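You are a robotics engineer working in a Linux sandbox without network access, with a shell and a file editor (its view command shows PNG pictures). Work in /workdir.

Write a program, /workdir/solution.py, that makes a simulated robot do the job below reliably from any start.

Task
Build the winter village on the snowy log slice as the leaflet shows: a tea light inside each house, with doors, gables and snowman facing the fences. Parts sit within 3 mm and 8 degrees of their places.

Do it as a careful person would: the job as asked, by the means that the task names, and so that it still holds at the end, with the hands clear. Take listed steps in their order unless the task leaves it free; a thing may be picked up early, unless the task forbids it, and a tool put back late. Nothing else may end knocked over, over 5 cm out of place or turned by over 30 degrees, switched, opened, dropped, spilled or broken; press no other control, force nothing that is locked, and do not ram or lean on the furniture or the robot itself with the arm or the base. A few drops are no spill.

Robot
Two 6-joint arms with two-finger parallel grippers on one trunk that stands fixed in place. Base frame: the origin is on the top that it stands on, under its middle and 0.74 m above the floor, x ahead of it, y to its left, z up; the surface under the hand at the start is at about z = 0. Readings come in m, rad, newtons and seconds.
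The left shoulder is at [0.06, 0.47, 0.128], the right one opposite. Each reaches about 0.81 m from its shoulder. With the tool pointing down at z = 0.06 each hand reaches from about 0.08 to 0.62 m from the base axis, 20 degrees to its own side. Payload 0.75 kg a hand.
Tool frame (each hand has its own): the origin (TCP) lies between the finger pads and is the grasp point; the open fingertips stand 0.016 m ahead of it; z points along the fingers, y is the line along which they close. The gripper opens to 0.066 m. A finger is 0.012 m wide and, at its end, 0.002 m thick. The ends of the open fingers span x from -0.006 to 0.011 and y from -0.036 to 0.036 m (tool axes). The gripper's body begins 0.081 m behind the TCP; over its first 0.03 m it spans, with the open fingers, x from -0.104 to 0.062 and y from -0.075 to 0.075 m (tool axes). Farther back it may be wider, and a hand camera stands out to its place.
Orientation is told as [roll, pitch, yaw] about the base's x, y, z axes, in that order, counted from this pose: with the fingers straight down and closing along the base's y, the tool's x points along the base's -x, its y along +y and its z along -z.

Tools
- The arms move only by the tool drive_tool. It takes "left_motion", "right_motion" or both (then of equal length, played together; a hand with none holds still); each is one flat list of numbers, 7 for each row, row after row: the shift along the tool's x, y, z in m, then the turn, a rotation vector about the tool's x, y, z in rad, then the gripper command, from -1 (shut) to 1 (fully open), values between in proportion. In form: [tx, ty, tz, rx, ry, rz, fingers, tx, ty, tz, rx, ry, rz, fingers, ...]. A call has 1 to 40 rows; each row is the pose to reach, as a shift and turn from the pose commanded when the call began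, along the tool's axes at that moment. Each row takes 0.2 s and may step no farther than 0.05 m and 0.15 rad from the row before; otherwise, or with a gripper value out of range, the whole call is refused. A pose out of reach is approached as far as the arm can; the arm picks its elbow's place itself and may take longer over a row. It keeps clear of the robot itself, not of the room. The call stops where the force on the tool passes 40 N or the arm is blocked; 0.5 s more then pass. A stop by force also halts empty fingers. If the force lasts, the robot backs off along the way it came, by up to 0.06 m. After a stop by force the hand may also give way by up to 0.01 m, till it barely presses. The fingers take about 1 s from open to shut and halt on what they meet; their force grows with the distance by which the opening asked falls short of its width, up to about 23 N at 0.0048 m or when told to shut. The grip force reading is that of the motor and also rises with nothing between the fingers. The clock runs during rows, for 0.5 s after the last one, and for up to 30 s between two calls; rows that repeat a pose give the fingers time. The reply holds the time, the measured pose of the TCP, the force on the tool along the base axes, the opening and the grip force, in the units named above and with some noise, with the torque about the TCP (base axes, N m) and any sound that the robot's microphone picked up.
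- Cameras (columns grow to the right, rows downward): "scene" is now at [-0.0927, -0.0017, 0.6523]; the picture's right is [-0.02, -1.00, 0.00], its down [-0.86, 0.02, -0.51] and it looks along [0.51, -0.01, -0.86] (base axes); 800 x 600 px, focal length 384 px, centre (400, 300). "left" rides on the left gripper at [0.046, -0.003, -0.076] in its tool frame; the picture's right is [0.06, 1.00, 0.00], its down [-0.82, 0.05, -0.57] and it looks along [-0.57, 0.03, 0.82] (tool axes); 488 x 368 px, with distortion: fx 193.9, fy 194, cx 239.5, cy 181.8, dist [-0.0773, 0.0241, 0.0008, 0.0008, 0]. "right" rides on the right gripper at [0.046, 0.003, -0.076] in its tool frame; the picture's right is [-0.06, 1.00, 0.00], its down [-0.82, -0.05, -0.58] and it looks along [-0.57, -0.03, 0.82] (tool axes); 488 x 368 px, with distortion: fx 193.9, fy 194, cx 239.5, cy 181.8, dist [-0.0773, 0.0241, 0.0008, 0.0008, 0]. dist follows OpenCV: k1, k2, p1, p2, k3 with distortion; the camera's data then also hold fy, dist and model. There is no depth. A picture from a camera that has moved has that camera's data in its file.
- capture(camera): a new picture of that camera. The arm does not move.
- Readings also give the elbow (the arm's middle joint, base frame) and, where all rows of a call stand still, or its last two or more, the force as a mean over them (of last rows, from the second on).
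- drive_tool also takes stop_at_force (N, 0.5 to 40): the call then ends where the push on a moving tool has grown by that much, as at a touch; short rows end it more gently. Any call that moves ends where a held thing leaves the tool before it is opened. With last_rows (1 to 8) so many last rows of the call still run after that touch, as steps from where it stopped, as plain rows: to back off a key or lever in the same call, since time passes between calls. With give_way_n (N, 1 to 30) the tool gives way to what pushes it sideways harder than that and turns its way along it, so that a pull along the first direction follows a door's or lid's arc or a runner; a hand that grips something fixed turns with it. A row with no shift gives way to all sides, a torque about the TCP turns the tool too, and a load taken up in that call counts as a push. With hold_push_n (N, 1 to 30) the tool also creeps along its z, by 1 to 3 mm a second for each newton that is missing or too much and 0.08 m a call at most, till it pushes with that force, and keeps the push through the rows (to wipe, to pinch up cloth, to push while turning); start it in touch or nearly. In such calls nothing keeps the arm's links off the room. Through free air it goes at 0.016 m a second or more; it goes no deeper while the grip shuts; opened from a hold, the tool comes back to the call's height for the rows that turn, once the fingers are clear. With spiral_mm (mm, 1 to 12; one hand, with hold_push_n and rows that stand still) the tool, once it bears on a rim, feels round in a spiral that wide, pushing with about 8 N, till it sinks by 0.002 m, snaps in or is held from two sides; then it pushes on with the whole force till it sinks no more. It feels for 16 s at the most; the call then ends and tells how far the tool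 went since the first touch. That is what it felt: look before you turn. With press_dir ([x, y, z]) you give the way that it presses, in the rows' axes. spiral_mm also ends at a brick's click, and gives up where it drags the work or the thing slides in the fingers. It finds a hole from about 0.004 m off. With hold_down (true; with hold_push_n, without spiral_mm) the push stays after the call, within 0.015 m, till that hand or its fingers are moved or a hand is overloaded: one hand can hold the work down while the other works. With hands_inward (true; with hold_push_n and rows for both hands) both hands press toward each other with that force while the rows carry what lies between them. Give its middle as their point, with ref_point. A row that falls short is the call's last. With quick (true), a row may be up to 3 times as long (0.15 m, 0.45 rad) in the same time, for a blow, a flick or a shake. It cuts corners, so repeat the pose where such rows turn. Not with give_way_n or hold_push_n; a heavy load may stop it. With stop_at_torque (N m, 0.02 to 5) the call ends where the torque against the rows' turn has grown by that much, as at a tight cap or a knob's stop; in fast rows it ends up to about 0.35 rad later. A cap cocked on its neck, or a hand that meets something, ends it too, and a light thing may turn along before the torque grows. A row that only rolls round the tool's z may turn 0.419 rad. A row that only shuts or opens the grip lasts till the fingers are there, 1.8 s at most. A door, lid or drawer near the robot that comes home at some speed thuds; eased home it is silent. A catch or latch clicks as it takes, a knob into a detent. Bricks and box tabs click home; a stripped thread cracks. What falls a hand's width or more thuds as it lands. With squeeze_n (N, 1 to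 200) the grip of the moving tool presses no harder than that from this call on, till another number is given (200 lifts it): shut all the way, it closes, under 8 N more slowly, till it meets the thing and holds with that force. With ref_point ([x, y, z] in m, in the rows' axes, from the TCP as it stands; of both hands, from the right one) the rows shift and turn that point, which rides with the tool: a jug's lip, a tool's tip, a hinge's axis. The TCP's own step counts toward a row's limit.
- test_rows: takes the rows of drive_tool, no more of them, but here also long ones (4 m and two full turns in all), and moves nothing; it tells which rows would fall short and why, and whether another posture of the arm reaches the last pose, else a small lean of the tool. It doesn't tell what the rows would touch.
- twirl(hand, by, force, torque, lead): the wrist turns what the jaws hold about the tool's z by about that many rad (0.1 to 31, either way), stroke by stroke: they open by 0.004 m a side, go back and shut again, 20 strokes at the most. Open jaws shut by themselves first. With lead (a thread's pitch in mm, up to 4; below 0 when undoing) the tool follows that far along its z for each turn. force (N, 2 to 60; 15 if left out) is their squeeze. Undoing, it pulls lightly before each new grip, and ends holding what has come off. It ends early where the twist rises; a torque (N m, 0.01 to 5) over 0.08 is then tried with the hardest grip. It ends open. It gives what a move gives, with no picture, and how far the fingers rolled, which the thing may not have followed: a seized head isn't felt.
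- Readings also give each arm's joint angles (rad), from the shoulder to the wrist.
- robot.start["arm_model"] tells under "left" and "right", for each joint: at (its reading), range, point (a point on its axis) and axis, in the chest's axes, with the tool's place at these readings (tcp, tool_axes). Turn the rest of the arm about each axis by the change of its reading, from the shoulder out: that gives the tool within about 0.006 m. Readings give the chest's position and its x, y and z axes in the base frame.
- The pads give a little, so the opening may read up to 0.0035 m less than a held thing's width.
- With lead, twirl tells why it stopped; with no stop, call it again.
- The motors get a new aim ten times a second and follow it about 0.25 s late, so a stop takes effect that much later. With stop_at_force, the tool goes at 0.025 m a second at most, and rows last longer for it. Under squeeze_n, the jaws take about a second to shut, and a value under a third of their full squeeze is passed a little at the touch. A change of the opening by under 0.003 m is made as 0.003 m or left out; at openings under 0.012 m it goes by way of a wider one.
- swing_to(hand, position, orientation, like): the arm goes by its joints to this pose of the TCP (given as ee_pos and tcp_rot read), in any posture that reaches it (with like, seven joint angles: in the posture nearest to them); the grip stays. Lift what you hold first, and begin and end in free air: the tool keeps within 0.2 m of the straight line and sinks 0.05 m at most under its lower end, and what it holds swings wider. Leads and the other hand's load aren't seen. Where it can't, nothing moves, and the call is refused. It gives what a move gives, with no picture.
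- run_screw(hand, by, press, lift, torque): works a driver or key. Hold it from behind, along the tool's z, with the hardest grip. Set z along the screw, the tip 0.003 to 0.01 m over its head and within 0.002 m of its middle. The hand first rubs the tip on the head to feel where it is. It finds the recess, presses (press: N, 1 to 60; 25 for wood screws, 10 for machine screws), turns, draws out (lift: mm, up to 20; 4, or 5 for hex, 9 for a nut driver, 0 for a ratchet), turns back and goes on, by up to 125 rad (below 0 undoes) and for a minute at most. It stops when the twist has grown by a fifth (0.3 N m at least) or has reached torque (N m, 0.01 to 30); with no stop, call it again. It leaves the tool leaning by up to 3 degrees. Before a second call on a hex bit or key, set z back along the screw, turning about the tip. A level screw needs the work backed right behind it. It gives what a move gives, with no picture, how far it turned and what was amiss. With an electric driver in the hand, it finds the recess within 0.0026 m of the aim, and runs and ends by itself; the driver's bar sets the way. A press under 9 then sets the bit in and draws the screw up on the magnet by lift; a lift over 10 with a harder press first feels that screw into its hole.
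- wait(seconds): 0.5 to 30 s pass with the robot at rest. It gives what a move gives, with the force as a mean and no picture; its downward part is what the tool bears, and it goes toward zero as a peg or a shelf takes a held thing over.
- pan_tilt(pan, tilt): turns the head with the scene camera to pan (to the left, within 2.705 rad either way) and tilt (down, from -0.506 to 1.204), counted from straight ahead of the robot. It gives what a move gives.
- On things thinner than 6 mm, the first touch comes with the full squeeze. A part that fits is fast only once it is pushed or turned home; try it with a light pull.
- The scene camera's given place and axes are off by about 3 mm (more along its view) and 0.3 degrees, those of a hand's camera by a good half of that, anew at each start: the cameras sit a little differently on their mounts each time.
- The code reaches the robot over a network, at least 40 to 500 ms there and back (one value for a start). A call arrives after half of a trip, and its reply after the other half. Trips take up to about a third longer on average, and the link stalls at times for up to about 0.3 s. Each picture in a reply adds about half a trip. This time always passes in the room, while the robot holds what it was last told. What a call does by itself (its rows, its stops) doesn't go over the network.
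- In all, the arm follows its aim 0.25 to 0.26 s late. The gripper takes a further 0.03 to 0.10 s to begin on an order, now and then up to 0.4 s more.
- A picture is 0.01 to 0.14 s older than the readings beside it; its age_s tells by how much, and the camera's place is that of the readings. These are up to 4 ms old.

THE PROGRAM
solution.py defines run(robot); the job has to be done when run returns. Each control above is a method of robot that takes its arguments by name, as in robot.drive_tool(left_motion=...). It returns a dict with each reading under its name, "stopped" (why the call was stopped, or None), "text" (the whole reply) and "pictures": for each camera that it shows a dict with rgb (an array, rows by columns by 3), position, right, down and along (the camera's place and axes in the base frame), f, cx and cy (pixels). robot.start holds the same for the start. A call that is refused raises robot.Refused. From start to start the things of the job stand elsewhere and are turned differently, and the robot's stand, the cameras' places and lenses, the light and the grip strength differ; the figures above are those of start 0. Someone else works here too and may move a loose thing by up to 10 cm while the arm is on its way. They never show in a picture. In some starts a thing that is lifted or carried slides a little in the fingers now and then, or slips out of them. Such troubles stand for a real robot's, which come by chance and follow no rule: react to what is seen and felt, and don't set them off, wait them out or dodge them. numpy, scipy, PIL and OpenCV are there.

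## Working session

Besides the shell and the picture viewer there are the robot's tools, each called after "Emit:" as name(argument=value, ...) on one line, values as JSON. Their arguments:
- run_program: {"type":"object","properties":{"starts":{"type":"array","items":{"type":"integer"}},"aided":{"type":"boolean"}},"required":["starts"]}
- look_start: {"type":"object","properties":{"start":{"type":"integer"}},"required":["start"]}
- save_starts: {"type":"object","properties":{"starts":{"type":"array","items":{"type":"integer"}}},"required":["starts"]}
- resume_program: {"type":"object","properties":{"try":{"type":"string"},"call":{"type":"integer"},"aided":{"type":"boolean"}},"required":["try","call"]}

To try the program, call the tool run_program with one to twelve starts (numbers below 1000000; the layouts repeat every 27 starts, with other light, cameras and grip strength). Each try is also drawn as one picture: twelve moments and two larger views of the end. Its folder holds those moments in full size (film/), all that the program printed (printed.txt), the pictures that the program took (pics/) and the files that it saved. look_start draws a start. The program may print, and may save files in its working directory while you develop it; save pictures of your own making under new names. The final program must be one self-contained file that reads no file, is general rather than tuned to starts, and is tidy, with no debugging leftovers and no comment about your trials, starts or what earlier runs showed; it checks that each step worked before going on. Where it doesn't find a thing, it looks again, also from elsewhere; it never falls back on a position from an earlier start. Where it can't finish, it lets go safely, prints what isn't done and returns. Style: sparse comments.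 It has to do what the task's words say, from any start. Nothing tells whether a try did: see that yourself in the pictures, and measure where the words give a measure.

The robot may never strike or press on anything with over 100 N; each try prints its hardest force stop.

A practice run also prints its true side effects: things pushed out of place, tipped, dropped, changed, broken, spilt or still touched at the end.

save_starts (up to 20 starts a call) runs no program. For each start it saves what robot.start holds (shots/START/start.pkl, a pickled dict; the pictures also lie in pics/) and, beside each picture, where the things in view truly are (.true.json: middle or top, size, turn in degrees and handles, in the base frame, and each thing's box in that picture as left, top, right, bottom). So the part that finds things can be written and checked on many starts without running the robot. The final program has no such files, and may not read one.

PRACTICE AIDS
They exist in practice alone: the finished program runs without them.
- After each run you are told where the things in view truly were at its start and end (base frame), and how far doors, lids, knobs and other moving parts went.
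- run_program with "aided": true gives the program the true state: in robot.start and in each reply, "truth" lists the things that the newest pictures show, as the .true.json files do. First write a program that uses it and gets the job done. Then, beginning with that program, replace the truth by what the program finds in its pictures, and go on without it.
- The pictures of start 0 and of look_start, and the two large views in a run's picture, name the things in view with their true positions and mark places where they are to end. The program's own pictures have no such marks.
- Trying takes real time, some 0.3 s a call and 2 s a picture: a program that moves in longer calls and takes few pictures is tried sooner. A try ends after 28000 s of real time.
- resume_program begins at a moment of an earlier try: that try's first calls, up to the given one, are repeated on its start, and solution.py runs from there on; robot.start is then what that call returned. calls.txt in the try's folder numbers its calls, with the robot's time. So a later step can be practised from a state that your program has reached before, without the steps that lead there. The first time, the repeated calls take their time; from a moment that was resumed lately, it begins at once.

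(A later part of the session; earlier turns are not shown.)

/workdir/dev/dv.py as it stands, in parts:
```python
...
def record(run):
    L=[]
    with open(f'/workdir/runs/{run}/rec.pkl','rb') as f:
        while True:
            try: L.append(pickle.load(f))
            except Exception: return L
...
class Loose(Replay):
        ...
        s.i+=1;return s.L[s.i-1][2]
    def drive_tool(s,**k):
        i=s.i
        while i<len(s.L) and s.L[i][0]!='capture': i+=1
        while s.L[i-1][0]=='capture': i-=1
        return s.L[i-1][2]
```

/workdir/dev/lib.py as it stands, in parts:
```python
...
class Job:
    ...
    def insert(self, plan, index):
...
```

Emit:
run_program(starts=[1,2,3])

```text
start 1: the program ran to its end; ended at 1075 s after 759 calls; force stops 0; side effects: none; picture: runs/012_start1/film.png
truly, at the start (base frame, m): snowy log slice middle [0.329, 0.002, 0.027], turned -90.0 degrees; battery tea light middle [0.132, 0.323, 0.018], turned -25.0 degrees; red cottage middle [0.396, 0.389, 0.035], turned 77.0 degrees; red gabled roof middle [0.39, -0.364, 0.032], turned 159.0 degrees; battery tea light middle [0.115, 0.244, 0.018], turned -9.0 degrees; white chapel middle [0.392, 0.299, 0.035], turned 14.0 degrees; white gabled roof middle [0.419, -0.263, 0.032], turned -100.0 degrees; battery tea light middle [0.237, 0.293, 0.03], turned 27.0 degrees; blue cottage middle [0.272, 0.362, 0.035], turned 131.0 degrees; blue gabled roof middle [0.304, -0.392, 0.032], turned 174.0 degrees; clock tower middle [0.423, 0.197, 0.058], turned -90.0 degrees; tower spire middle [0.362, -0.192, 0.041], turned -165.0 degrees; green village fir middle [0.475, 0.385, 0.055], turned -138.0 degrees; green village fir middle [0.308, 0.207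, 0.055], turned -90.0 degrees; teal village fir middle [0.28, -0.285, 0.043], turned 17.0 degrees; picket fence middle [0.209, -0.253, 0.029], turned -90.0 degrees
truly, at the end (base frame, m): snowy log slice middle [0.329, 0.002, 0.027], turned -90.0 degrees; red cottage middle [0.347, 0.09, 0.059], turned -90.0 degrees; red gabled roof middle [0.348, 0.09, 0.095], turned 90.0 degrees; white chapel middle [0.388, 0.014, 0.059], turned -90.0 degrees; white gabled roof middle [0.388, 0.015, 0.095], turned 90.0 degrees; blue cottage middle [0.345, -0.092, 0.059], turned -90.0 degrees; blue gabled roof middle [0.345, -0.092, 0.095], turned -89.0 degrees; clock tower middle [0.395, -0.04, 0.078], turned 90.0 degrees; tower spire middle [0.395, -0.04, 0.143], turned -180.0 degrees; green village fir middle [0.403, 0.07, 0.075], turned -179.0 degrees; green village fir middle [0.291, 0.114, 0.075], turned 42.0 degrees; picket fence middle [0.209, -0.253, 0.029], turned -90.0 degrees; picket fence middle [0.209, -0.343, 0.029], turned -90.0 degrees; little snowman middle [0.175, -0.113, 0.04], turned 130.0 degrees; model street lantern middle [0.311, -0.028, 0.069], turned -119.0 degrees; village kit board middle [0.319, 0.002, 0.01], turned -90.0 degrees
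Not done: the fence (right slot).
END calls 760 wall 1223 in calls 1167

start 2: the program ran to its end; ended at 1044 s after 765 calls; force stops 0; side effects: none; picture: runs/012_start2/film.png
truly, at the start (base frame, m): snowy log slice middle [0.33, 0.0, 0.027], turned -90.0 degrees; battery tea light middle [0.169, 0.302, 0.03], turned -168.0 degrees; red cottage middle [0.449, 0.378, 0.035], turned 17.0 degrees; red gabled roof middle [0.467, -0.381, 0.032], turned -104.0 degrees; battery tea light middle [0.184, 0.049, 0.03], turned -108.0 degrees; white chapel middle [0.475, 0.261, 0.035], turned 127.0 degrees; white gabled roof middle [0.42, -0.265, 0.032], turned -100.0 degrees; battery tea light middle [0.188, -0.045, 0.03], turned 10.0 degrees; blue cottage middle [0.351, 0.347, 0.035], turned -30.0 degrees; blue gabled roof middle [0.307, -0.415, 0.028], turned 131.0 degrees; clock tower middle [0.425, 0.195, 0.058], turned -90.0 degrees; tower spire middle [0.43, -0.185, 0.041], turned -70.0 degrees; green village fir middle [0.291, 0.268, 0.055], turned -165.0 degrees; green village fir middle [0.269, 0.189, 0.055], turned 85.0 degrees; teal village fir middle [0.383, -0.336, 0.043], turned 5.0 degrees; picket fence middle [0.21, -0.255, 0.029], turned -90.0 degrees
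truly, at the end (base frame, m): snowy log slice middle [0.33, 0.0, 0.027], turned -90.0 degrees; red cottage middle [0.349, 0.088, 0.059], turned -90.0 degrees; red gabled roof middle [0.349, 0.088, 0.095], turned -90.0 degrees; white chapel middle [0.389, 0.012, 0.059], turned -90.0 degrees; white gabled roof middle [0.389, 0.013, 0.095], turned 90.0 degrees; blue cottage middle [0.347, -0.094, 0.059], turned -90.0 degrees; blue gabled roof middle [0.347, -0.093, 0.095], turned -90.0 degrees; clock tower middle [0.397, -0.042, 0.078], turned 90.0 degrees; tower spire middle [0.396, -0.042, 0.143], turned 0.0 degrees; green village fir middle [0.292, 0.112, 0.075], turned 150.0 degrees; green village fir middle [0.405, 0.068, 0.075], turned -86.0 degrees; teal village fir middle [0.286, -0.108, 0.063], turned -105.0 degrees; picket fence middle [0.21, -0.255, 0.029], turned -90.0 degrees; picket fence middle [0.21, -0.345, 0.029], turned -90.0 degrees; little snowman middle [0.166, -0.179, 0.04], turned 34.0 degrees; model street lantern middle [0.312, -0.03, 0.069], turned -76.0 degrees
Not done: the fence (right slot).
END calls 766 wall 1115 in calls 1063

start 3: the program ran to its end; ended at 213 s after 117 calls; force stops 0; side effects: none; picture: runs/012_start3/film.png
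truly, at the start (base frame, m): snowy log slice middle [0.33, 0.0, 0.027], turned -90.0 degrees; battery tea light middle [0.199, 0.419, 0.018], turned 119.0 degrees; red cottage middle [0.458, 0.354, 0.035], turned -24.0 degrees; red gabled roof middle [0.451, -0.353, 0.032], turned -91.0 degrees; battery tea light middle [0.14, 0.275, 0.018], turned 149.0 degrees; white chapel middle [0.42, 0.272, 0.035], turned -170.0 degrees; white gabled roof middle [0.42, -0.265, 0.032], turned -100.0 degrees; battery tea light middle [0.127, 0.173, 0.018], turned -149.0 degrees; blue cottage middle [0.286, 0.344, 0.035], turned 105.0 degrees; blue gabled roof middle [0.348, -0.331, 0.032], turned 88.0 degrees; clock tower middle [0.446, 0.182, 0.058], turned 168.0 degrees; tower spire middle [0.449, -0.192, 0.041], turned -86.0 degrees; green village fir middle [0.278, 0.27, 0.055], turned -67.0 degrees; green village fir middle [0.348, 0.2, 0.055], turned -105.0 degrees; teal village fir middle [0.32, -0.27, 0.043], turned -90.0 degrees; picket fence middle [0.21, -0.255, 0.029], turned -90.0 degrees
truly, at the end (base frame, m): snowy log slice middle [0.33, 0.0, 0.027], turned -90.0 degrees; battery tea light middle [0.199, 0.419, 0.018], turned 119.0 degrees; red cottage middle [0.458, 0.354, 0.035], turned -24.0 degrees; red gabled roof middle [0.451, -0.353, 0.032], turned -91.0 degrees; battery tea light middle [0.388, 0.012, 0.05], turned 87.0 degrees; white chapel middle [0.42, 0.272, 0.035], turned -170.0 degrees; white gabled roof middle [0.42, -0.265, 0.032], turned -100.0 degrees; battery tea light middle [0.348, 0.088, 0.05], turned -162.0 degrees; blue cottage middle [0.286, 0.344, 0.035], turned 105.0 degrees; blue gabled roof middle [0.348, -0.331, 0.032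], turned 88.0 degrees; clock tower middle [0.446, 0.182, 0.058], turned 168.0 degrees; tower spire middle [0.449, -0.192, 0.041], turned -86.0 degrees; green village fir middle [0.278, 0.27, 0.055], turned -67.0 degrees; green village fir middle [0.348, 0.2, 0.055], turned -105.0 degrees; teal village fir middle [0.32, -0.27, 0.043], turned -90.0 degrees; picket fence middle [0.21, -0.255, 0.029], turned -90.0 degrees
Not done: the fence (right slot).
END calls 118 wall 193 in calls 169
```

```bash
cd /workdir && cat > dev/lg.sh <<'E'
#!/bin/bash
# usage: lg.sh run pattern
grep -E "${2:-PECK|PLACED|Setback|Error|END}" /workdir/runs/$1/log.txt | cut -c1-${3:-170}
E
chmod +x dev/lg.sh; dev/lg.sh 012_start1; echo; dev/lg.sh 012_start2 "PECK|Setback|Error|END"; echo; tail -25 runs/012_start3/log.txt | grep -v keep | cut -c1-170
```

```text
[56] PECK tea light 0 [-0.1 -0.1 -0.0 -0.4 -0.5 0.1] 7.57 4 [0.8 -0.8 -3.2 0.9 0.6 -0.1]
[60] PLACED tea light [-0.6 0.3 -2.3 -0.1 0.2 -0.0] 0.79 [0.0 -0.1 -0.2 -0.1 -0.1 -0.0] 0.77
[78] PECK tea light 0 [0.3 0.1 -0.0 -0.6 -1.1 -0.1] 5.65 4 [0.1 -0.5 -0.3 -0.2 0.6 0.1]
[82] PLACED tea light [-0.4 0.3 -1.8 0.6 -0.3 -0.1] 0.73 [-0.1 0.6 -0.2 0.1 -0.1 -0.1] 0.73
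[104] PECK tea light 0 [-0.4 -0.2 -0.0 -1.4 -0.6 -0.2] 6.38 4 [0.1 -0.1 0.0 1.9 0.5 0.3]
[108] PLACED tea light [-0.3 -0.4 -2.2 0.3 0.6 0.1] 0.75 [-0.8 -0.9 -0.5 -0.0 0.0 0.0] 0.71
[126] PECK red house 0 [0.3 0.3 0.0 -0.4 -0.2 0.3] 2.63 6 [0.5 -1.3 4.0 -0.9 -0.5 -0.1]
[137] PECK red house 1 [-0.1 -0.1 -0.0 -0.3 -0.4 -0.2] 6.99 6 [-0.1 -1.1 -0.3 0.2 -0.0 0.7]
[141] PLACED red house [0.1 -0.7 0.3 -0.0 -0.1 0.6] 0.81 [0.0 -0.5 0.2 0.1 -0.0 0.6] 0.81
[164] PECK white house 0 [0.8 0.8 0.0 0.2 -0.4 0.3] 1.83 6 [-0.4 0.4 5.8 0.5 -0.1 0.3]
[173] PECK white house 1 [0.4 -0.1 -0.0 0.6 -0.6 0.1] 6.05 6 [0.2 -0.7 0.6 -0.2 0.2 -0.1]
[177] PLACED white house [0.3 -0.4 0.6 -0.1 -0.3 -0.0] 0.74 [0.1 -0.4 0.3 -0.0 -0.1 -0.0] 0.74
[201] PECK blue house 0 [-0.2 0.0 0.0 -0.3 -0.2 0.1] 2.43 6 [-0.5 -0.3 3.9 0.4 0.1 0.2]
[208] PECK blue house 1 [0.3 -0.0 -0.0 -0.7 -0.5 0.3] 0.70 6 [1.1 -1.7 5.7 2.0 -0.1 0.0]
[219] PECK blue house 2 [-0.4 -0.1 0.0 -0.0 -0.4 0.0] 1.15 6 [-0.6 0.2 4.5 0.2 0.7 0.4]
[229] PECK blue house 3 [-1.4 1.3 0.2 -0.3 0.1 0.0] 0.92 6 [1.4 -2.0 5.3 0.2 -0.4 0.4]
[239] PECK blue house 4 [-0.1 0.1 0.0 0.2 0.1 0.1] 0.68 6 [0.9 -0.6 4.9 -0.4 -0.3 -0.1]
[245] PECK blue house 5 [0.3 0.0 -0.0 -0.4 -0.4 0.4] 1.01 6 [1.3 0.1 6.1 0.3 0.5 -0.2]
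[253] PECK blue house 6 [-0.3 0.2 0.0 -0.1 -0.3 -0.1] 1.79 6 [0.0 -1.0 4.2 -0.4 0.4 0.2]
Setback: the blue house does not go in
[308] PECK blue house 0 [-0.6 -0.1 0.0 -0.4 0.1 -0.1] 5.46 6 [-0.6 2.4 0.9 2.9 0.1 -0.2]
[312] PLACED blue house [-0.6 1.0 0.5 0.9 -0.6 -0.1] 0.85 [-0.7 0.3 0.1 -0.1 -0.3 -0.2] 0.85
[333] PECK red roof 0 [0.2 -0.3 0.0 0.2 0.5 -0.2] 3.67 6 [0.8 1.1 3.0 -0.7 -0.5 -0.4]
[345] PECK red roof 1 [-0.7 1.1 -0.0 -0.4 -0.8 -0.0] 3.82 6 [1.6 0.8 2.1 0.5 0.5 -0.4]
[349] PLACED red roof [-1.3 -0.8 1.4 -0.3 0.2 -0.4] 0.61 [-1.1 -0.6 0.2 -0.2 0.0 -0.2] 0.58
[374] PECK white roof 0 [1.1 0.5 -0.1 0.3 -0.6 -0.1] 4.91 6 [0.3 0.8 1.0 -0.3 0.6 -0.1]
[378] PLACED white roof [-0.2 -0.5 0.8 -0.2 0.0 0.0] 0.73 [-0.2 -0.3 0.1 -0.1 0.0 -0.0] 0.72
[400] PECK blue roof 0 [-0.0 0.5 -0.0 0.6 -0.4 -0.1] 14.15 6 [-1.4 1.4 -8.3 -4.8 0.8 0.2]
[404] PLACED blue roof [-0.4 -1.0 1.1 -1.5 -0.2 0.4] 0.68 [-0.4 -0.9 0.3 -0.7 0.1 0.5] 0.66
[426] PECK tower 0 [0.1 0.1 -0.0 -0.7 0.0 -0.0] 4.60 10 [-0.6 -2.7 5.8 0.9 0.2 0.4]
[430] PLACED tower [-3.0 0.1 -0.9 -0.3 1.9 0.6] 0.61 [-0.1 0.1 -0.1 -0.3 -0.1 0.4] 0.63
Setback: the spire is no longer where it was
[514] PECK spire 0 [0.9 0.2 -0.0 0.0 -0.9 -0.0] 8.41 6.50 [0.6 -1.1 -1.0 1.3 0.6 0.2]
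[518] PLACED spire [-0.6 0.2 -1.5 -0.5 -0.7 0.1] 0.69 [-0.4 0.3 -0.0 -0.2 -0.1 0.1] 0.68
[540] PECK green fir 0 [0.5 -0.6 -0.1 0.1 0.5 1.3] 10.12 10 [-1.4 -1.3 0.2 0.1 0.7 -0.9]
[544] PLACED green fir [-0.5 -1.2 0.3 -0.7 -0.1 -1.4] 0.45 [-0.1 -0.1 0.1 -0.1 -0.1 0.1] 0.44
[567] PECK green fir 0 [0.1 -0.0 0.0 0.6 0.4 -0.5] 19.21 10 [0.2 -0.0 -9.5 1.3 0.3 -0.1]
[571] PLACED green fir [-1.1 0.2 0.2 -0.8 1.6 1.0] 0.44 [-0.0 -0.2 0.1 -0.1 -0.0 0.3] 0.47
[594] PECK teal fir 0 [-0.2 -0.0 0.0 0.6 0.1 0.7] 20.67 10 [1.6 0.5 -0.3 -2.1 26.8 -0.9]
[598] PLACED teal fir [0.9 -0.0 3.7 27.6 -1.2 -1.8] 0.67 [0.1 0.1 -0.0 0.0 -0.0 -0.0] 0.23
[623] PECK lamp 0 [0.3 0.4 -0.1 -0.9 -1.2 -0.5] 19.08 10 [1.4 0.1 -9.0 -0.7 1.2 0.4]
[627] PLACED lamp [1.4 1.9 -3.9 1.4 -1.1 0.5] 0.63 [-0.2 -0.4 -0.0 0.3 -0.1 -0.1] 0.63
Setback: the fingers did not close on the snowman
[699] PECK teal fir 0 [0.1 -0.1 0.0 -0.8 0.6 2.8] 13.58 10 [1.1 0.1 -3.4 -0.4 -0.2 -1.8]
[703] PLACED teal fir [0.1 -0.5 -0.1 -0.4 -0.0 -2.4] 0.63 [-0.0 -0.1 0.0 -0.0 0.0 0.0] 0.61
Setback: the fingers did not close on the snowman
Setback: the fingers did not close on the snowman
END calls 760 wall 1223 in calls 1167

[63] PECK tea light 0 [0.7 -0.7 -0.2 1.7 1.4 -0.4] 7.52 4 [0.2 -1.1 -2.6 -1.2 -0.3 0.3]
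[84] PECK tea light 0 [-0.2 -0.3 -0.0 -0.7 -0.2 0.4] 7.65 4 [1.0 -1.1 -3.5 0.5 0.3 0.2]
[216] PECK tea light 0 [-0.1 0.3 -0.0 0.5 0.9 -1.3] 8.06 4 [-0.4 1.6 -3.2 -0.5 -0.7 1.4]
[248] PECK red house 0 [1.4 -0.9 -0.3 -0.4 -0.1 0.2] 6.48 6 [-0.2 -1.2 -0.5 0.1 0.1 -0.2]
[279] PECK white house 0 [0.4 -0.3 -0.1 -0.2 0.5 -0.0] 1.60 6 [1.9 -2.3 5.5 -0.2 -0.4 0.1]
[290] PECK white house 1 [0.2 0.7 0.1 0.5 0.1 0.2] 2.65 6 [-0.1 -0.5 3.8 -0.3 -0.2 -0.0]
[302] PECK white house 2 [-0.0 -0.1 -0.0 -0.6 -0.5 -0.1] 2.19 6 [4.0 -4.4 7.3 -0.3 0.2 0.2]
[313] PECK white house 3 [-0.3 0.2 0.0 -0.3 0.3 -0.1] 1.75 6 [0.0 -1.7 4.7 -0.8 -0.0 0.2]
[322] PECK white house 4 [0.2 -0.0 -0.0 -0.6 -0.1 -0.1] 6.36 6 [-0.4 0.7 -0.3 1.5 0.0 0.4]
[352] PECK blue house 0 [0.3 0.0 -0.0 0.2 -0.1 0.1] 4.93 6 [1.1 -2.0 7.5 0.5 -0.6 0.3]
[363] PECK blue house 1 [0.1 -0.5 -0.1 0.0 -0.3 -0.1] 1.96 6 [0.2 -0.5 3.1 1.9 0.7 0.5]
[376] PECK blue house 2 [0.3 -1.2 -0.2 1.1 -0.2 0.0] 0.21 6 [0.6 -0.9 2.5 -1.5 0.4 0.3]
[404] PECK red roof 0 [-0.2 -0.1 0.0 0.8 -0.3 0.2] 6.86 6 [0.7 0.6 0.4 -0.2 -0.4 0.5]
[433] PECK white roof 0 [-0.3 -0.1 0.0 0.4 -0.3 0.0] 4.53 6 [1.2 1.5 1.8 -1.1 0.3 0.1]
[460] PECK blue roof 0 [-0.4 -0.5 0.0 1.9 -0.1 0.1] 7.44 6 [0.3 1.3 0.7 0.9 0.2 0.1]
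[491] PECK tower 0 [0.9 1.7 0.1 0.5 -0.1 0.2] 1.12 10 [1.0 -4.0 8.5 -0.9 -0.0 -0.1]
[501] PECK tower 1 [0.0 0.5 0.1 -0.8 -0.7 -0.1] 1.98 10 [0.4 -0.8 7.2 1.2 0.7 0.1]
[515] PECK tower 2 [0.8 -1.4 -0.2 -0.5 -0.2 0.1] 11.32 10 [0.7 -2.7 -0.8 0.9 0.6 0.3]
[544] PECK spire 0 [0.8 -0.4 -0.0 0.2 -0.6 -0.2] 16.41 6.50 [-1.5 -1.5 -1.3 2.7 0.3 -0.2]
[565] PECK green fir 0 [-0.0 0.1 0.0 -0.1 -0.7 -0.1] 1.55 10 [-0.3 -1.3 7.8 0.1 0.4 0.2]
[571] PECK green fir 1 [-0.3 -0.2 0.0 -0.5 -0.9 -0.1] 2.23 10 [-3.5 0.4 8.0 0.7 2.3 0.6]
[579] PECK green fir 2 [-0.2 -0.2 0.0 1.1 0.7 1.4] 11.71 10 [-1.7 -2.0 -2.4 -1.1 -0.5 -1.7]
[605] PECK green fir 0 [0.5 0.2 -0.0 -0.3 0.0 0.5] 18.28 10 [0.4 0.5 -8.0 2.2 -0.0 -1.3]
[631] PECK teal fir 0 [-0.4 -0.0 0.0 0.0 -0.5 -0.4] 18.63 10 [1.8 -0.1 0.5 -0.4 -2.7 1.2]
[656] PECK lamp 0 [-0.4 -0.2 0.1 0.4 0.1 -0.2] 16.47 10 [0.9 -1.4 0.7 -1.6 -0.9 -0.7]
Setback: the fingers did not close on the snowman
Setback: the fingers did not close on the snowman
Setback: the fingers did not close on the snowman
END calls 766 wall 1115 in calls 1063

[94] settle [-1.8 1.4 -43.3 0.3 0.6 -0.3] [0.0 113.1 87.6 18.2 -183.4 -53.7] [1.5 10.7 5.5 1.5 -2.5 -2.3]
[95] settle [-1.8 1.4 -43.3 0.3 0.6 -0.3] [0.0 113.1 87.6 18.2 -183.4 -53.7] [1.5 10.7 5.5 1.5 -2.5 -2.3]
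[96] settle [-1.8 1.4 -43.2 0.3 0.6 -0.3] [0.0 113.0 87.4 18.2 -183.0 -53.6] [1.5 10.7 5.5 1.5 -2.5 -2.3]
[97] grip tea light [16.4 -2.3 36.5 0.5 0.2 0.5] 0.00 35
Setback: the fingers did not close on the tea light
[102] find village 0.81 <328.5 -0.0 42.0 yaw -0.0 tilt 0.0>
Setback: no free way for the hand
Setback: no free way for the hand
Not done: the tea light (blue).
Not done: the red house (red).
Not done: the white house (white).
Not done: the blue house (blue).
Not done: the red roof (red).
Not done: the white roof (white).
Not done: the blue roof (blue).
Not done: the tower (tower).
Not done: the spire (tower).
Not done: the green fir (back).
Not done: the green fir (left).
Not done: the teal fir (right).
Not done: the lamp (lamp).
Not done: the snowman (snowman).
Not done: the fence (left slot).
Not done: the fence (right slot).
END calls 118 wall 193 in calls 169
```

View /workdir/runs/012_start1/film.png

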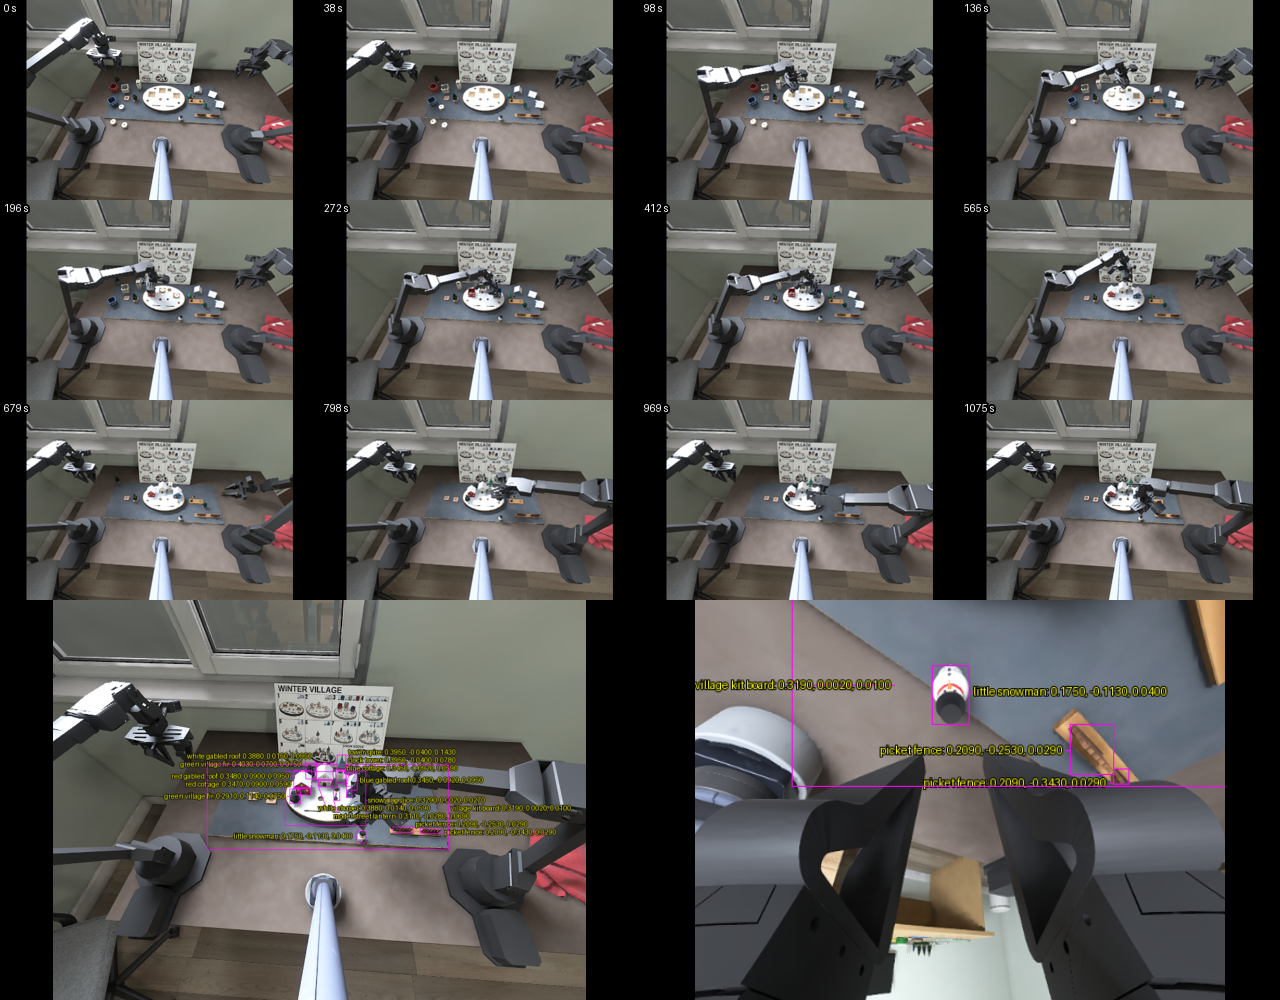

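```bash
cd /workdir && dev/lg.sh 012_start2 "PLAN|orient|grip snow|look snow" 150 | awk 'NR<14 || /snow|orient/' ; echo; dev/lg.sh 012_start1 "spire|keep (teal|snow|lamp|tea|green)|snowman" 150 | grep -v hold; echo; grep -E "^\[(8[0-9]|9[0-3])\]" runs/012_start3/log.txt | cut -c1-150; python - <<'E'
import sys;sys.path.insert(0,'dev')
from dv import *
L=record('012_start3')
for i in range(85,93):
    if L[i][0]=='drive_tool': print(i,L[i][2]['stopped'],L[i][2]['text'][:330].replace('\n',' | '))
E
```

```text
[38] PLAN 0 tea light 2.51 True left 57.00 49.00 <186.8 47.4 41.5 yaw -28.0 tilt 0.0> <350.6 86.0 61.5 yaw -45.0 tilt 0.0>
[49] PLAN 0 tea light 1.39 True left 34.70 48.70 <187.1 48.1 64.2 yaw -27.2 tilt 0.7> <349.7 86.8 61.5 yaw -45.1 tilt 1.0>
[67] PLAN 1 tea light 2.84 True left 57.00 49.00 <189.6 -45.3 41.8 yaw -9.6 tilt 7.5> <388.8 10.8 62.3 yaw -60.0 tilt 7.5>
[76] PLAN 1 tea light 1.61 True left 34.80 48.80 <191.2 -45.7 62.3 yaw -9.8 tilt 6.9> <389.1 10.0 61.8 yaw -59.8 tilt 6.1>
[88] PLAN 2 tea light 4.39 True left 57.00 49.00 <167.9 301.6 41.8 yaw 25.4 tilt 22.5> <345.9 -92.3 62.4 yaw -60.0 tilt 22.5>
[98] PLAN 2 tea light 7.96 False left 34.80 48.80 <168.7 304.2 60.8 yaw 26.0 tilt 22.3> <118.9 139.6 28.5 yaw 4.8 tilt 23.1>
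[108] PLAN 2 tea light 3.70 True right 57.00 49.00 <118.9 139.8 29.5 yaw 81.6 tilt 15.0> <346.5 -93.2 62.5 yaw 105.0 tilt 15.0>
[118] PLAN 2 tea light 12.86 False right 34.80 48.80 <120.1 138.3 45.0 yaw 77.4 tilt 14.3> <119.6 137.4 27.3 yaw 80.0 tilt 16.2>
[129] PLAN 2 tea light 4.02 True right 57.00 49.00 <120.2 140.1 25.7 yaw 81.2 tilt 20.3> <347.1 -94.4 62.4 yaw 119.9 tilt 22.5>
[138] PLAN 2 tea light 17.86 False right 34.80 48.80 <119.0 139.0 46.4 yaw 81.0 tilt 20.4> <120.2 137.8 26.5 yaw 100.2 tilt 22.1>
[149] PLAN 2 tea light 4.01 True right 57.00 49.00 <120.9 139.7 25.8 yaw 85.6 tilt 20.2> <347.1 -94.4 62.4 yaw 119.9 tilt 22.5>
[157] PLAN 2 tea light 22.87 False right 34.80 48.80 <121.3 138.2 48.1 yaw 87.6 tilt 20.6> <120.4 138.1 27.3 yaw 105.0 tilt 22.2>
[170] PLAN 2 tea light 3.71 True right 57.00 49.00 <119.3 140.3 28.8 yaw 84.7 tilt 15.0> <346.5 -93.2 62.5 yaw 105.0 tilt 15.0>
[220] orient red house -365.04 <449.7 378.6 12.0 yaw 106.7 tilt 0.0>
[252] orient white house -60.77 <476.0 261.2 12.0 yaw -143.7 tilt 0.0>
[254] orient white house -1585.18 <474.8 261.5 11.4 yaw -143.8 tilt 0.0>
[326] orient blue house -1283.13 <351.2 347.7 12.0 yaw 59.9 tilt 0.0>
[662] look snowman [-0.0 0.6 0.4 0.0 0.0 -0.2] 0.47 146.19
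[662] orient snowman 0.00 <166.8 -176.6 12.3 yaw -173.8 tilt 0.0>
[664] look snowman [1.4 0.0 -0.1 -0.0 0.0 -0.0] 0.55 144.44
[664] orient snowman -23.11 <168.2 -176.6 12.3 yaw 132.1 tilt 0.0>
[666] look snowman [-1.2 0.1 0.2 0.0 -0.0 -0.5] 0.61 137.79
[666] orient snowman -44.81 <167.0 -176.5 12.5 yaw 137.6 tilt 0.0>
[666] PLAN 15 snowman 3.17 True right 34.40 26.40 <165.6 -175.7 77.8 yaw 152.6 tilt 7.5> <310.2 22.5 97.6 yaw 14.7 tilt 7.6>
[668] look snowman [1.0 -0.7 0.2 0.0 0.0 -2.8] 0.55 133.84
[670] look snowman [-0.1 -0.1 0.2 0.0 0.0 -7.5] 0.59 153.31
[673] grip snowman [-0.5 -1.4 -1.9 0.5 -0.4 -0.3] 16.60 12.40
[712] PLAN 15 snowman 3.92 True right 34.40 26.40 <165.2 -177.3 77.4 yaw 142.2 tilt 7.5> <310.5 22.5 97.4 yaw 14.7 tilt 7.5>
[714] look snowman [0.2 -0.2 0.2 0.0 -0.0 -1.3] 0.59 129.97
[717] look snowman [0.1 0.6 0.2 0.0 0.0 -1.0] 0.57 154.11
[720] grip snowman [0.5 0.1 -1.6 0.1 -0.0 -0.2] 16.70 12.40
[757] PLAN 15 snowman 6.01 True right 34.40 26.40 <164.9 -177.3 77.3 yaw 140.3 tilt 7.6> <310.6 22.7 97.4 yaw 14.7 tilt 7.5>
[759] look snowman [0.4 -0.1 0.3 -0.0 -0.0 -1.2] 0.58 128.44
[761] look snowman [0.2 0.1 0.3 0.0 0.0 -0.5] 0.58 151.19
[764] grip snowman [-0.6 0.5 -1.0 0.3 0.2 -0.2] 16.40 12.40

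[38] found spire <363.7 -194.2 12.0 yaw 105.3 tilt 0.0>
[38] found snowman <175.3 -115.0 12.0 yaw -21.5 tilt 0.0>
[291] keep green fir 0.57 81.56
[291] keep spire 0.66 373.49
[291] keep teal fir 0.63 102.51
[291] keep green fir 0.58 75.25
[291] keep lamp 0.50 232.16
[291] keep tea light 0.46 116.07
[291] keep tea light 0.59 90.73
[291] keep tea light 0.66 257.71
[291] keep snowman 0.58 323.08
[430] PLAN 10 spire 3.78 True right 51.00 43.00 <368.8 -193.0 30.7 yaw 15.6 tilt 15.2> <397.3 -48.1 136.3 yaw -89.4 tilt 15.1>
[433] look spire [-0.0 0.2 0.0 -0.0 0.0 -0.1] 0.01 104.48
Setback: the spire is no longer where it was
[471] keep green fir 0.57 81.29
[471] keep teal fir 0.66 101.70
[471] keep green fir 0.60 82.71
[471] keep lamp 0.50 181.36
[471] keep tea light 1.00 0.00
[471] keep tea light 1.00 0.00
[471] keep tea light 1.00 0.00
[471] keep snowman 0.57 294.47
[471] found spire <403.8 -275.6 29.1 yaw -71.9 tilt 105.8>
[471] PLAN 10 spire 28.49 False right 51.00 43.00 <400.6 -265.1 37.4 yaw -72.6 tilt 30.8> <402.8 -464.3 26.4 yaw 80.0 tilt 32.0>
[473] look spire [-0.4 0.5 1.7 -0.6 -0.7 1.2] 0.69 124.43
[475] look spire [0.4 -0.2 -0.2 -0.5 -0.5 -0.5] 0.74 148.86
[478] grip spire [-0.3 0.6 -1.2 -0.3 0.6 -0.1] 28.50 29
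[480] PLAN 10 spire 22.13 False right 29.50 43.50 <399.0 -265.4 60.3 yaw -72.1 tilt 32.9> <402.6 -463.4 25.4 yaw 80.8 tilt 32.7>
[491] look spire [-0.0 -0.2 0.2 -0.1 0.1 0.1] 0.55 119.33
[491] PLAN 10 spire 9.38 True right 51.00 43.00 <402.0 -469.9 26.0 yaw 81.9 tilt 57.8> <396.6 -52.2 129.1 yaw -89.4 tilt 52.6>
[493] look spire [-0.2 -0.7 -0.2 5.7 -3.1 -3.3] 0.56 109.57
[495] look spire [0.9 4.1 -2.1 -2.8 0.5 1.0] 0.47 159.25
[498] grip spire [-1.5 -1.2 -1.0 0.3 -0.3 0.2] 28.50 29
[500] PLAN 10 spire 3.20 True right 29.50 43.50 <403.0 -466.8 45.9 yaw 81.4 tilt 60.6> <396.5 -51.4 128.9 yaw -89.9 tilt 45.3>
[514] PECK spire 0 [0.9 0.2 -0.0 0.0 -0.9 -0.0] 8.41 6.50 [0.6 -1.1 -1.0 1.3 0.6 0.2]
[518] PLACED spire [-0.6 0.2 -1.5 -0.5 -0.7 0.1] 0.69 [-0.4 0.3 -0.0 -0.2 -0.1 0.1] 0.68
[629] look snowman [0.3 -0.0 0.3 0.0 -0.0 0.0] 0.59 136.71
[629] orient snowman -10.70 <176.1 -115.5 11.6 yaw 158.4 tilt 0.2>
[631] look snowman [-0.7 0.4 0.2 0.0 0.0 0.1] 0.59 140.25
[631] orient snowman -32.57 <175.4 -115.2 11.8 yaw -147.5 tilt 0.2>
[631] PLAN 15 snowman 3.74 True right 34.40 26.40 <175.0 -115.2 77.2 yaw -147.6 tilt 14.9> <308.8 21.9 98.7 yaw 0.2 tilt 15.0>
[633] look snowman [0.4 -0.4 0.1 -0.0 0.0 4.5] 0.61 137.22
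[635] look snowman [0.0 0.4 0.2 0.0 0.0 1.3] 0.63 154.39
[638] grip snowman [-0.3 -0.3 -1.1 -0.1 -0.2 0.3] 17.40 12.40
Setback: the fingers did not close on the snowman
[677] keep green fir 0.66 126.83
[677] keep teal fir 0.16 101.36
[677] keep green fir 0.61 99.31
[677] keep lamp 0.54 303.16
[677] keep tea light 1.00 0.00
[677] keep tea light 1.00 0.00
[677] keep tea light 1.00 0.00
[677] keep snowman 0.56 272.35
[677] keep spire 0.64 359.66
[703] PLAN 15 snowman 5.54 True right 34.40 26.40 <175.3 -115.4 77.2 yaw -141.6 tilt 15.0> <308.0 21.6 97.8 yaw 0.4 tilt 15.6>
[705] look snowman [-0.1 -0.1 0.3 0.0 0.0 -0.2] 0.63 127.91
[708] look snowman [0.4 0.2 0.3 0.0 0.0 1.0] 0.61 157.95
[714] grip snowman [-0.4 0.0 0.3 -0.1 -0.3 -0.2] 16.40 12.40
Setback: the fingers did not close on the snowman
[749] keep green fir 0.70 90.21
[749] keep green fir 0.65 87.40
[749] keep lamp 0.54 201.17
[749] keep tea light 1.00 0.00
[749] keep tea light 1.00 0.00
[749] keep tea light 1.00 0.00
[749] keep snowman 0.58 187.00
[749] keep spire 0.62 351.53
[749] keep teal fir 0.68 69.78
[749] PLAN 15 snowman 5.03 True right 34.40 26.40 <175.0 -115.7 77.3 yaw -141.7 tilt 15.0> <309.0 22.2 97.5 yaw 0.2 tilt 15.0>
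[751] look snowman [0.5 0.3 0.2 -0.0 0.0 1.5] 0.61 137.56
[754] look snowman [0.1 0.1 0.4 -0.0 0.0 -0.2] 0.62 153.05
[758] grip snowman [-0.1 -0.2 0.1 0.2 0.1 0.1] 16.40 12.40
Setback: the fingers did not close on the snowman
Not done: the snowman (snowman).

[81] hold tea light [-1.1 0.3 0.3 0.0 0.9 -0.1] 0.53 [-0.6 0.2 0.1 0.9 4.4 -0.7] 0.54 33.80
[81] village [329.0 1.1 42.9 0.1 0.1 -0.1] 0.92
[81] PECK tea light 0 [0.3 0.2 -0.0 0.4 0.4 -0.3] 4.42 4 [0.6 -1.2 -0.4 -1.0 -0.3 0.2]
[85] village [328.8 0.6 42.6 -0.0 0.1 -0.1] 0.91
[85] PLACED tea light [-0.2 0.1 -2.3 0.2 0.2 0.3] 0.77 [-0.1 -0.7 -0.3 -0.1 -0.0 -0.0] 0.77
[85] PLAN 2 tea light 4.82 True left 57.00 49.00 <198.8 417.4 29.8 yaw 91.6 tilt 22.5> <346.0 -92.3 62.4 yaw -60.1 tilt 22.5>
[87] look tea light [-0.2 0.6 -0.0 0.0 -0.0 -0.2] 0.61 91.94
[88] settle [-2.2 1.4 -23.6 0.3 0.6 -0.1] [0.0 60.3 49.4 7.8 -95.8 -27.3] [1.8 10.7 5.5 1.5 -2.5 -2.3]
[89] settle [-2.1 1.4 -23.3 0.3 0.6 -0.1] [0.0 60.0 48.6 8.1 -94.7 -27.0] [1.8 10.7 5.5 1.5 -2.5 -2.3]
[90] settle [-2.0 1.4 -23.3 0.3 0.6 -0.1] [0.0 60.3 48.4 8.4 -94.9 -27.1] [1.8 10.7 5.5 1.5 -2.5 -2.3]
[91] look tea light [0.2 0.0 -0.1 0.0 -0.0 -0.1] 0.63 93.22
[92] settle [-1.8 1.4 -43.3 0.3 0.6 -0.2] [0.0 113.4 87.4 18.2 -183.2 -54.7] [1.8 10.7 5.5 1.5 -2.5 -2.3]
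[93] settle [-1.8 1.4 -43.3 0.3 0.6 -0.3] [0.0 113.1 87.6 18.2 -183.4 -53.7] [1.5 10.7 5.5 1.5 -2.5 -2.3]
85 None time_s: 160.3 | left_ee_pos: [0.2102, 0.4218, 0.0783] | left_tcp_rot: [-0.03, -0.445, 1.515] | left_wrist_force: [3.0, -2.0, 9.6] | left_torque: [0.11, 0.36, 0.08] | left_grip_width: 0.0564 | left_grip_force: 0.0 | left_joint angles: [0.763, -0.372, 0.0, 2.548, -0.372, 1.264, 2.436] | left_elbow: [0.021, 0.5071, 0.4289] | right_ee_pos: [0.296, -0
87 None time_s: 161.7 | left_ee_pos: [0.2112, 0.421, 0.076] | left_tcp_rot: [-0.031, -0.445, 1.517] | left_wrist_force: [3.1, -1.9, 7.0] | left_torque: [0.08, 0.29, 0.11] | left_grip_width: 0.0564 | left_grip_force: 0.3 | left_joint angles: [0.764, -0.363, 0.0, 2.55, -0.372, 1.253, 2.443] | left_elbow: [0.023, 0.5052, 0.4301] | left hand out of reach, ap
88 None time_s: 162.6 | left_ee_pos: [0.2111, 0.421, 0.0757] | left_tcp_rot: [-0.031, -0.445, 1.517] | left_wrist_force: [4.2, -2.2, 7.0] | left_torque: [0.12, 0.37, 0.1] | left_grip_width: 0.0562 | left_grip_force: 0.1 | left_joint angles: [0.764, -0.363, 0.0, 2.55, -0.372, 1.251, 2.445] | left_elbow: [0.023, 0.5052, 0.4301] | left hand out of reach, ap
89 None time_s: 163.6 | left_ee_pos: [0.211, 0.421, 0.0757] | left_tcp_rot: [-0.031, -0.445, 1.517] | left_wrist_force: [4.5, -2.5, 6.9] | left_torque: [0.04, 0.31, 0.11] | left_grip_width: 0.0564 | left_grip_force: 0.0 | left_joint angles: [0.764, -0.363, 0.0, 2.55, -0.372, 1.251, 2.445] | left_elbow: [0.023, 0.5052, 0.4301] | left hand out of reach, ap
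91 None time_s: 165.0 | left_ee_pos: [0.211, 0.4211, 0.0756] | left_tcp_rot: [-0.031, -0.445, 1.517] | left_wrist_force: [3.7, -2.2, 7.0] | left_torque: [0.07, 0.27, 0.11] | left_grip_width: 0.0564 | left_grip_force: 0.1 | left_joint angles: [0.764, -0.363, 0.0, 2.552, -0.372, 1.251, 2.445] | left_elbow: [0.023, 0.5052, 0.4301] | left hand out of reach, 
92 None time_s: 165.9 | left_ee_pos: [0.211, 0.4211, 0.0756] | left_tcp_rot: [-0.031, -0.445, 1.518] | left_wrist_force: [3.5, -2.8, 7.5] | left_torque: [0.11, 0.28, 0.14] | left_grip_width: 0.0564 | left_grip_force: 0.0 | left_joint angles: [0.764, -0.363, 0.0, 2.552, -0.372, 1.251, 2.445] | left_elbow: [0.023, 0.5052, 0.4301] | left hand out of reach, 
```

```bash
cd /workdir && grep -E "^\[(19[3-9]|2[0-3][0-9])\]" runs/012_start1/log.txt | cut -c1-140 | grep -v village
```

```text
[193] settle [0.1 0.5 -1.1 -0.1 0.3 -0.2] [0.0 0.0 0.0 0.0 0.0 0.0] [-1.2 -20.8 5.1 -1.5 2.5 1.9]
[194] settle [-0.3 0.2 -5.1 0.1 -0.1 -0.3] [0.0 7.9 0.0 0.0 0.0 6.6] [1.8 21.7 5.5 -1.5 -2.5 2.3]
[195] settle [0.2 -0.5 1.1 -0.0 -0.2 -0.1] [0.0 0.0 0.0 0.0 -2.9 0.0] [1.3 21.7 -5.5 1.5 2.5 2.3]
[196] hold blue house [-0.1 -0.1 0.1 0.1 0.1 -0.2] 0.81 [-0.1 -0.1 0.1 0.1 0.1 -0.2] 0.81 47.40
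[196] settle [0.2 -0.7 -0.1 -0.4 -0.3 -0.1] [0.0 0.0 0.0 -2.0 -3.2 3.7] [1.3 21.7 -5.5 1.5 2.5 2.3]
[197] settle [-0.2 -0.6 -0.1 -0.5 -0.2 0.0] [0.0 -0.0 0.0 -2.7 -2.1 0.0] [1.7 14.8 -3.5 -1.5 -2.5 2.3]
[198] settle [-0.2 0.0 0.0 -0.3 -0.2 0.1] [0.0 -0.0 0.0 0.0 0.0 -3.0] [1.2 15.1 -4.4 -1.5 -2.5 -1.3]
[199] lower -0.87 10.87 2.43 [-0.3 -1.0 -1.6] [0.3 4.5 -2.1 -5.6 -1.8 3.3]
[201] hold blue house [-0.1 -0.1 -0.3 0.6 0.0 -0.2] 0.80 [-0.1 -0.1 -0.3 0.7 0.0 -0.2] 0.80 47.40
[201] PECK blue house 0 [-0.2 0.0 0.0 -0.3 -0.2 0.1] 2.43 6 [-0.5 -0.3 3.9 0.4 0.1 0.2]
[202] settle [0.3 -0.4 3.1 -0.4 -0.2 -0.1] [0.0 -5.0 0.0 0.0 0.0 0.0] [1.8 -21.7 -5.5 -1.5 2.5 2.3]
[203] settle [0.4 -0.3 -0.2 -0.4 -0.3 0.1] [0.0 0.0 0.0 0.0 -2.5 0.0] [1.1 -21.7 3.5 -1.0 -2.5 1.4]
[204] hold blue house [-0.1 -0.1 -0.3 0.6 0.0 -0.2] 0.80 [-0.1 -0.1 -0.3 0.6 0.0 -0.2] 0.80 47.40
[204] settle [0.7 -0.6 -0.1 -0.7 -0.5 0.2] [0.0 0.0 0.0 0.0 -4.6 0.0] [1.1 -21.7 3.5 -1.0 -2.5 1.4]
[205] settle [0.3 -0.0 -0.0 -0.7 -0.5 0.3] [0.0 0.0 0.0 0.0 0.0 0.0] [0.9 -21.7 5.5 -0.7 -2.5 -1.1]
[206] lower 7.17 10 0.70 [0.9 -2.0 -7.9] [0.5 15.2 -0.4 -7.0 -14.4 6.6]
[208] hold blue house [-0.3 -0.1 -0.7 1.0 -2.3 -0.3] 0.79 [-0.3 -0.1 -0.8 1.1 -2.5 -0.3] 0.79 47.40
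[208] PECK blue house 1 [0.3 -0.0 -0.0 -0.7 -0.5 0.3] 0.70 6 [1.1 -1.7 5.7 2.0 -0.1 0.0]
[209] settle [-2.3 0.8 -3.8 0.6 0.5 -0.2] [0.0 5.6 0.0 -5.6 7.4 3.9] [1.8 -21.6 5.5 -1.5 -2.5 2.3]
[210] settle [0.6 0.1 0.5 0.3 -0.1 0.3] [0.0 0.0 0.0 3.1 0.0 -3.9] [1.5 21.6 0.7 -1.5 2.5 2.3]
[211] hold blue house [-0.3 -0.1 -0.7 0.8 -2.4 -0.2] 0.79 [-0.3 -0.1 -0.8 0.9 -2.5 -0.3] 0.79 47.40
[211] settle [1.3 -0.4 -0.1 -0.1 -0.5 0.6] [0.0 0.0 0.0 3.9 -5.7 -11.1] [1.5 21.6 0.7 -1.5 2.5 2.3]
[212] settle [-0.1 -2.0 -0.2 -0.5 -0.5 -0.1] [0.0 0.0 0.0 -8.8 -7.6 8.2] [1.6 18.7 2.7 1.5 -2.5 -2.3]
[213] settle [-0.2 0.9 0.1 0.1 -0.4 0.1] [0.0 0.0 0.0 3.3 4.2 -4.6] [1.6 17.5 5.1 -1.5 -2.5 2.3]
[214] settle [-0.2 0.5 0.1 0.1 -0.6 -0.2] [0.0 0.0 0.0 0.0 2.3 4.3] [1.1 18.4 2.4 1.5 2.5 -2.3]
[215] settle [-0.5 0.1 0.0 -0.1 -0.3 0.2] [0.0 0.0 0.0 0.0 0.0 -7.2] [1.7 17.8 3.3 -1.5 2.5 2.3]
[216] settle [-0.4 -0.1 0.0 -0.0 -0.4 0.0] [0.0 0.0 0.0 -2.1 0.0 0.0] [1.4 18.3 1.9 -0.6 2.5 -2.3]
[217] lower 1.73 10 1.15 [-0.0 -0.7 -2.9] [0.1 4.9 1.5 -4.2 -6.2 -2.9]
[219] hold blue house [-0.3 -0.1 -0.9 1.0 -2.3 -0.3] 0.78 [-0.3 -0.1 -1.0 1.2 -2.5 -0.3] 0.78 47.40
[219] PECK blue house 2 [-0.4 -0.1 0.0 -0.0 -0.4 0.0] 1.15 6 [-0.6 0.2 4.5 0.2 0.7 0.4]
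[220] settle [0.1 -0.3 0.5 -0.3 -0.4 -0.1] [0.0 0.0 0.0 0.0 -2.4 4.6] [-1.8 -21.6 -5.5 1.5 2.5 2.3]
[221] hold blue house [-0.3 -0.1 -0.9 1.1 -2.3 -0.3] 0.80 [-0.3 -0.1 -1.0 1.2 -2.4 -0.3] 0.80 47.40
[221] settle [0.3 -0.7 -0.1 -0.6 -0.5 -0.1] [0.0 0.0 0.0 -2.1 -3.5 4.4] [-1.8 -21.6 -5.5 1.5 2.5 2.3]
[222] settle [-0.7 1.4 0.2 -0.2 -0.2 -0.3] [0.0 0.0 0.0 2.8 7.5 0.0] [-0.1 -21.7 -5.1 -1.5 -2.5 2.3]
[223] settle [0.1 0.6 0.1 -0.4 -0.2 0.0] [0.0 0.0 0.0 3.0 2.1 0.0] [0.3 -21.0 -4.7 1.5 2.5 -0.5]
[224] settle [1.3 -0.9 -0.2 -0.8 -0.4 0.3] [0.0 0.0 0.0 0.0 -7.6 0.0] [-0.3 -20.8 -3.8 1.5 2.5 -2.3]
[225] settle [0.9 -0.1 -0.1 -0.6 -0.3 0.3] [0.0 0.0 0.0 3.2 -3.0 -5.9] [-0.2 -20.9 -3.5 1.5 -2.5 -2.3]
[226] settle [-1.4 1.3 0.2 -0.3 0.1 0.0] [0.0 0.0 0.0 0.0 9.1 -4.2] [-0.4 -20.8 -2.1 1.5 -2.5 -2.3]
[227] lower 7.64 10 0.92 [-0.7 0.1 -8.6] [-1.3 14.4 -0.8 0.8 -3.1 -3.2]
[229] hold blue house [-0.3 -0.1 -1.1 1.5 -2.3 -0.3] 0.78 [-0.3 -0.1 -1.2 1.6 -2.4 -0.3] 0.79 47.40
[229] PECK blue house 3 [-1.4 1.3 0.2 -0.3 0.1 0.0] 0.92 6 [1.4 -2.0 5.3 0.2 -0.4 0.4]
[230] settle [0.9 -0.7 0.4 -0.3 0.2 -0.3] [0.0 0.0 0.0 0.0 -4.5 0.0] [1.8 -21.6 5.5 -1.5 2.5 2.3]
[231] hold blue house [-0.3 -0.1 -1.1 1.3 -2.0 -0.3] 0.78 [-0.3 -0.1 -1.2 1.4 -2.1 -0.4] 0.78 47.40
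[231] settle [1.8 -0.7 -0.2 -0.3 -0.0 0.1] [0.0 0.0 0.0 4.0 -7.7 0.0] [1.8 -21.6 5.5 -1.5 2.5 2.3]
[232] settle [1.0 -1.6 -0.3 -0.3 0.1 0.3] [0.0 0.0 0.0 -2.7 -9.2 0.0] [-0.1 -21.1 3.5 1.5 -2.5 -2.3]
[233] settle [0.5 -1.0 -0.2 -0.2 0.2 0.1] [0.0 0.0 0.0 -2.2 -5.5 0.0] [0.3 -20.6 2.6 -1.5 -2.5 -0.1]
[234] settle [-0.5 1.9 0.2 0.6 0.2 -0.2] [0.0 0.0 0.0 6.1 9.0 0.0] [-0.4 -20.7 2.4 -1.5 -2.5 -2.3]
[235] settle [-0.9 -0.4 0.0 0.0 0.4 0.1] [0.0 0.0 0.0 -5.1 0.0 0.0] [-1.4 -21.4 4.0 1.5 2.5 -2.3]
[236] settle [-0.1 0.1 0.0 0.2 0.1 0.1] [0.0 0.0 0.0 0.0 0.0 0.0] [-1.6 -20.2 1.6 -1.5 2.5 -2.3]
[237] lower 4.56 10 0.68 [0.4 -0.2 -5.2] [-0.2 10.8 -4.1 2.0 -1.1 -1.4]
[239] hold blue house [-0.3 -0.1 -1.2 1.4 -1.9 -0.2] 0.81 [-0.3 -0.1 -1.2 1.5 -2.0 -0.2] 0.80 47.40
[239] PECK blue house 4 [-0.1 0.1 0.0 0.2 0.1 0.1] 0.68 6 [0.9 -0.6 4.9 -0.4 -0.3 -0.1]
```

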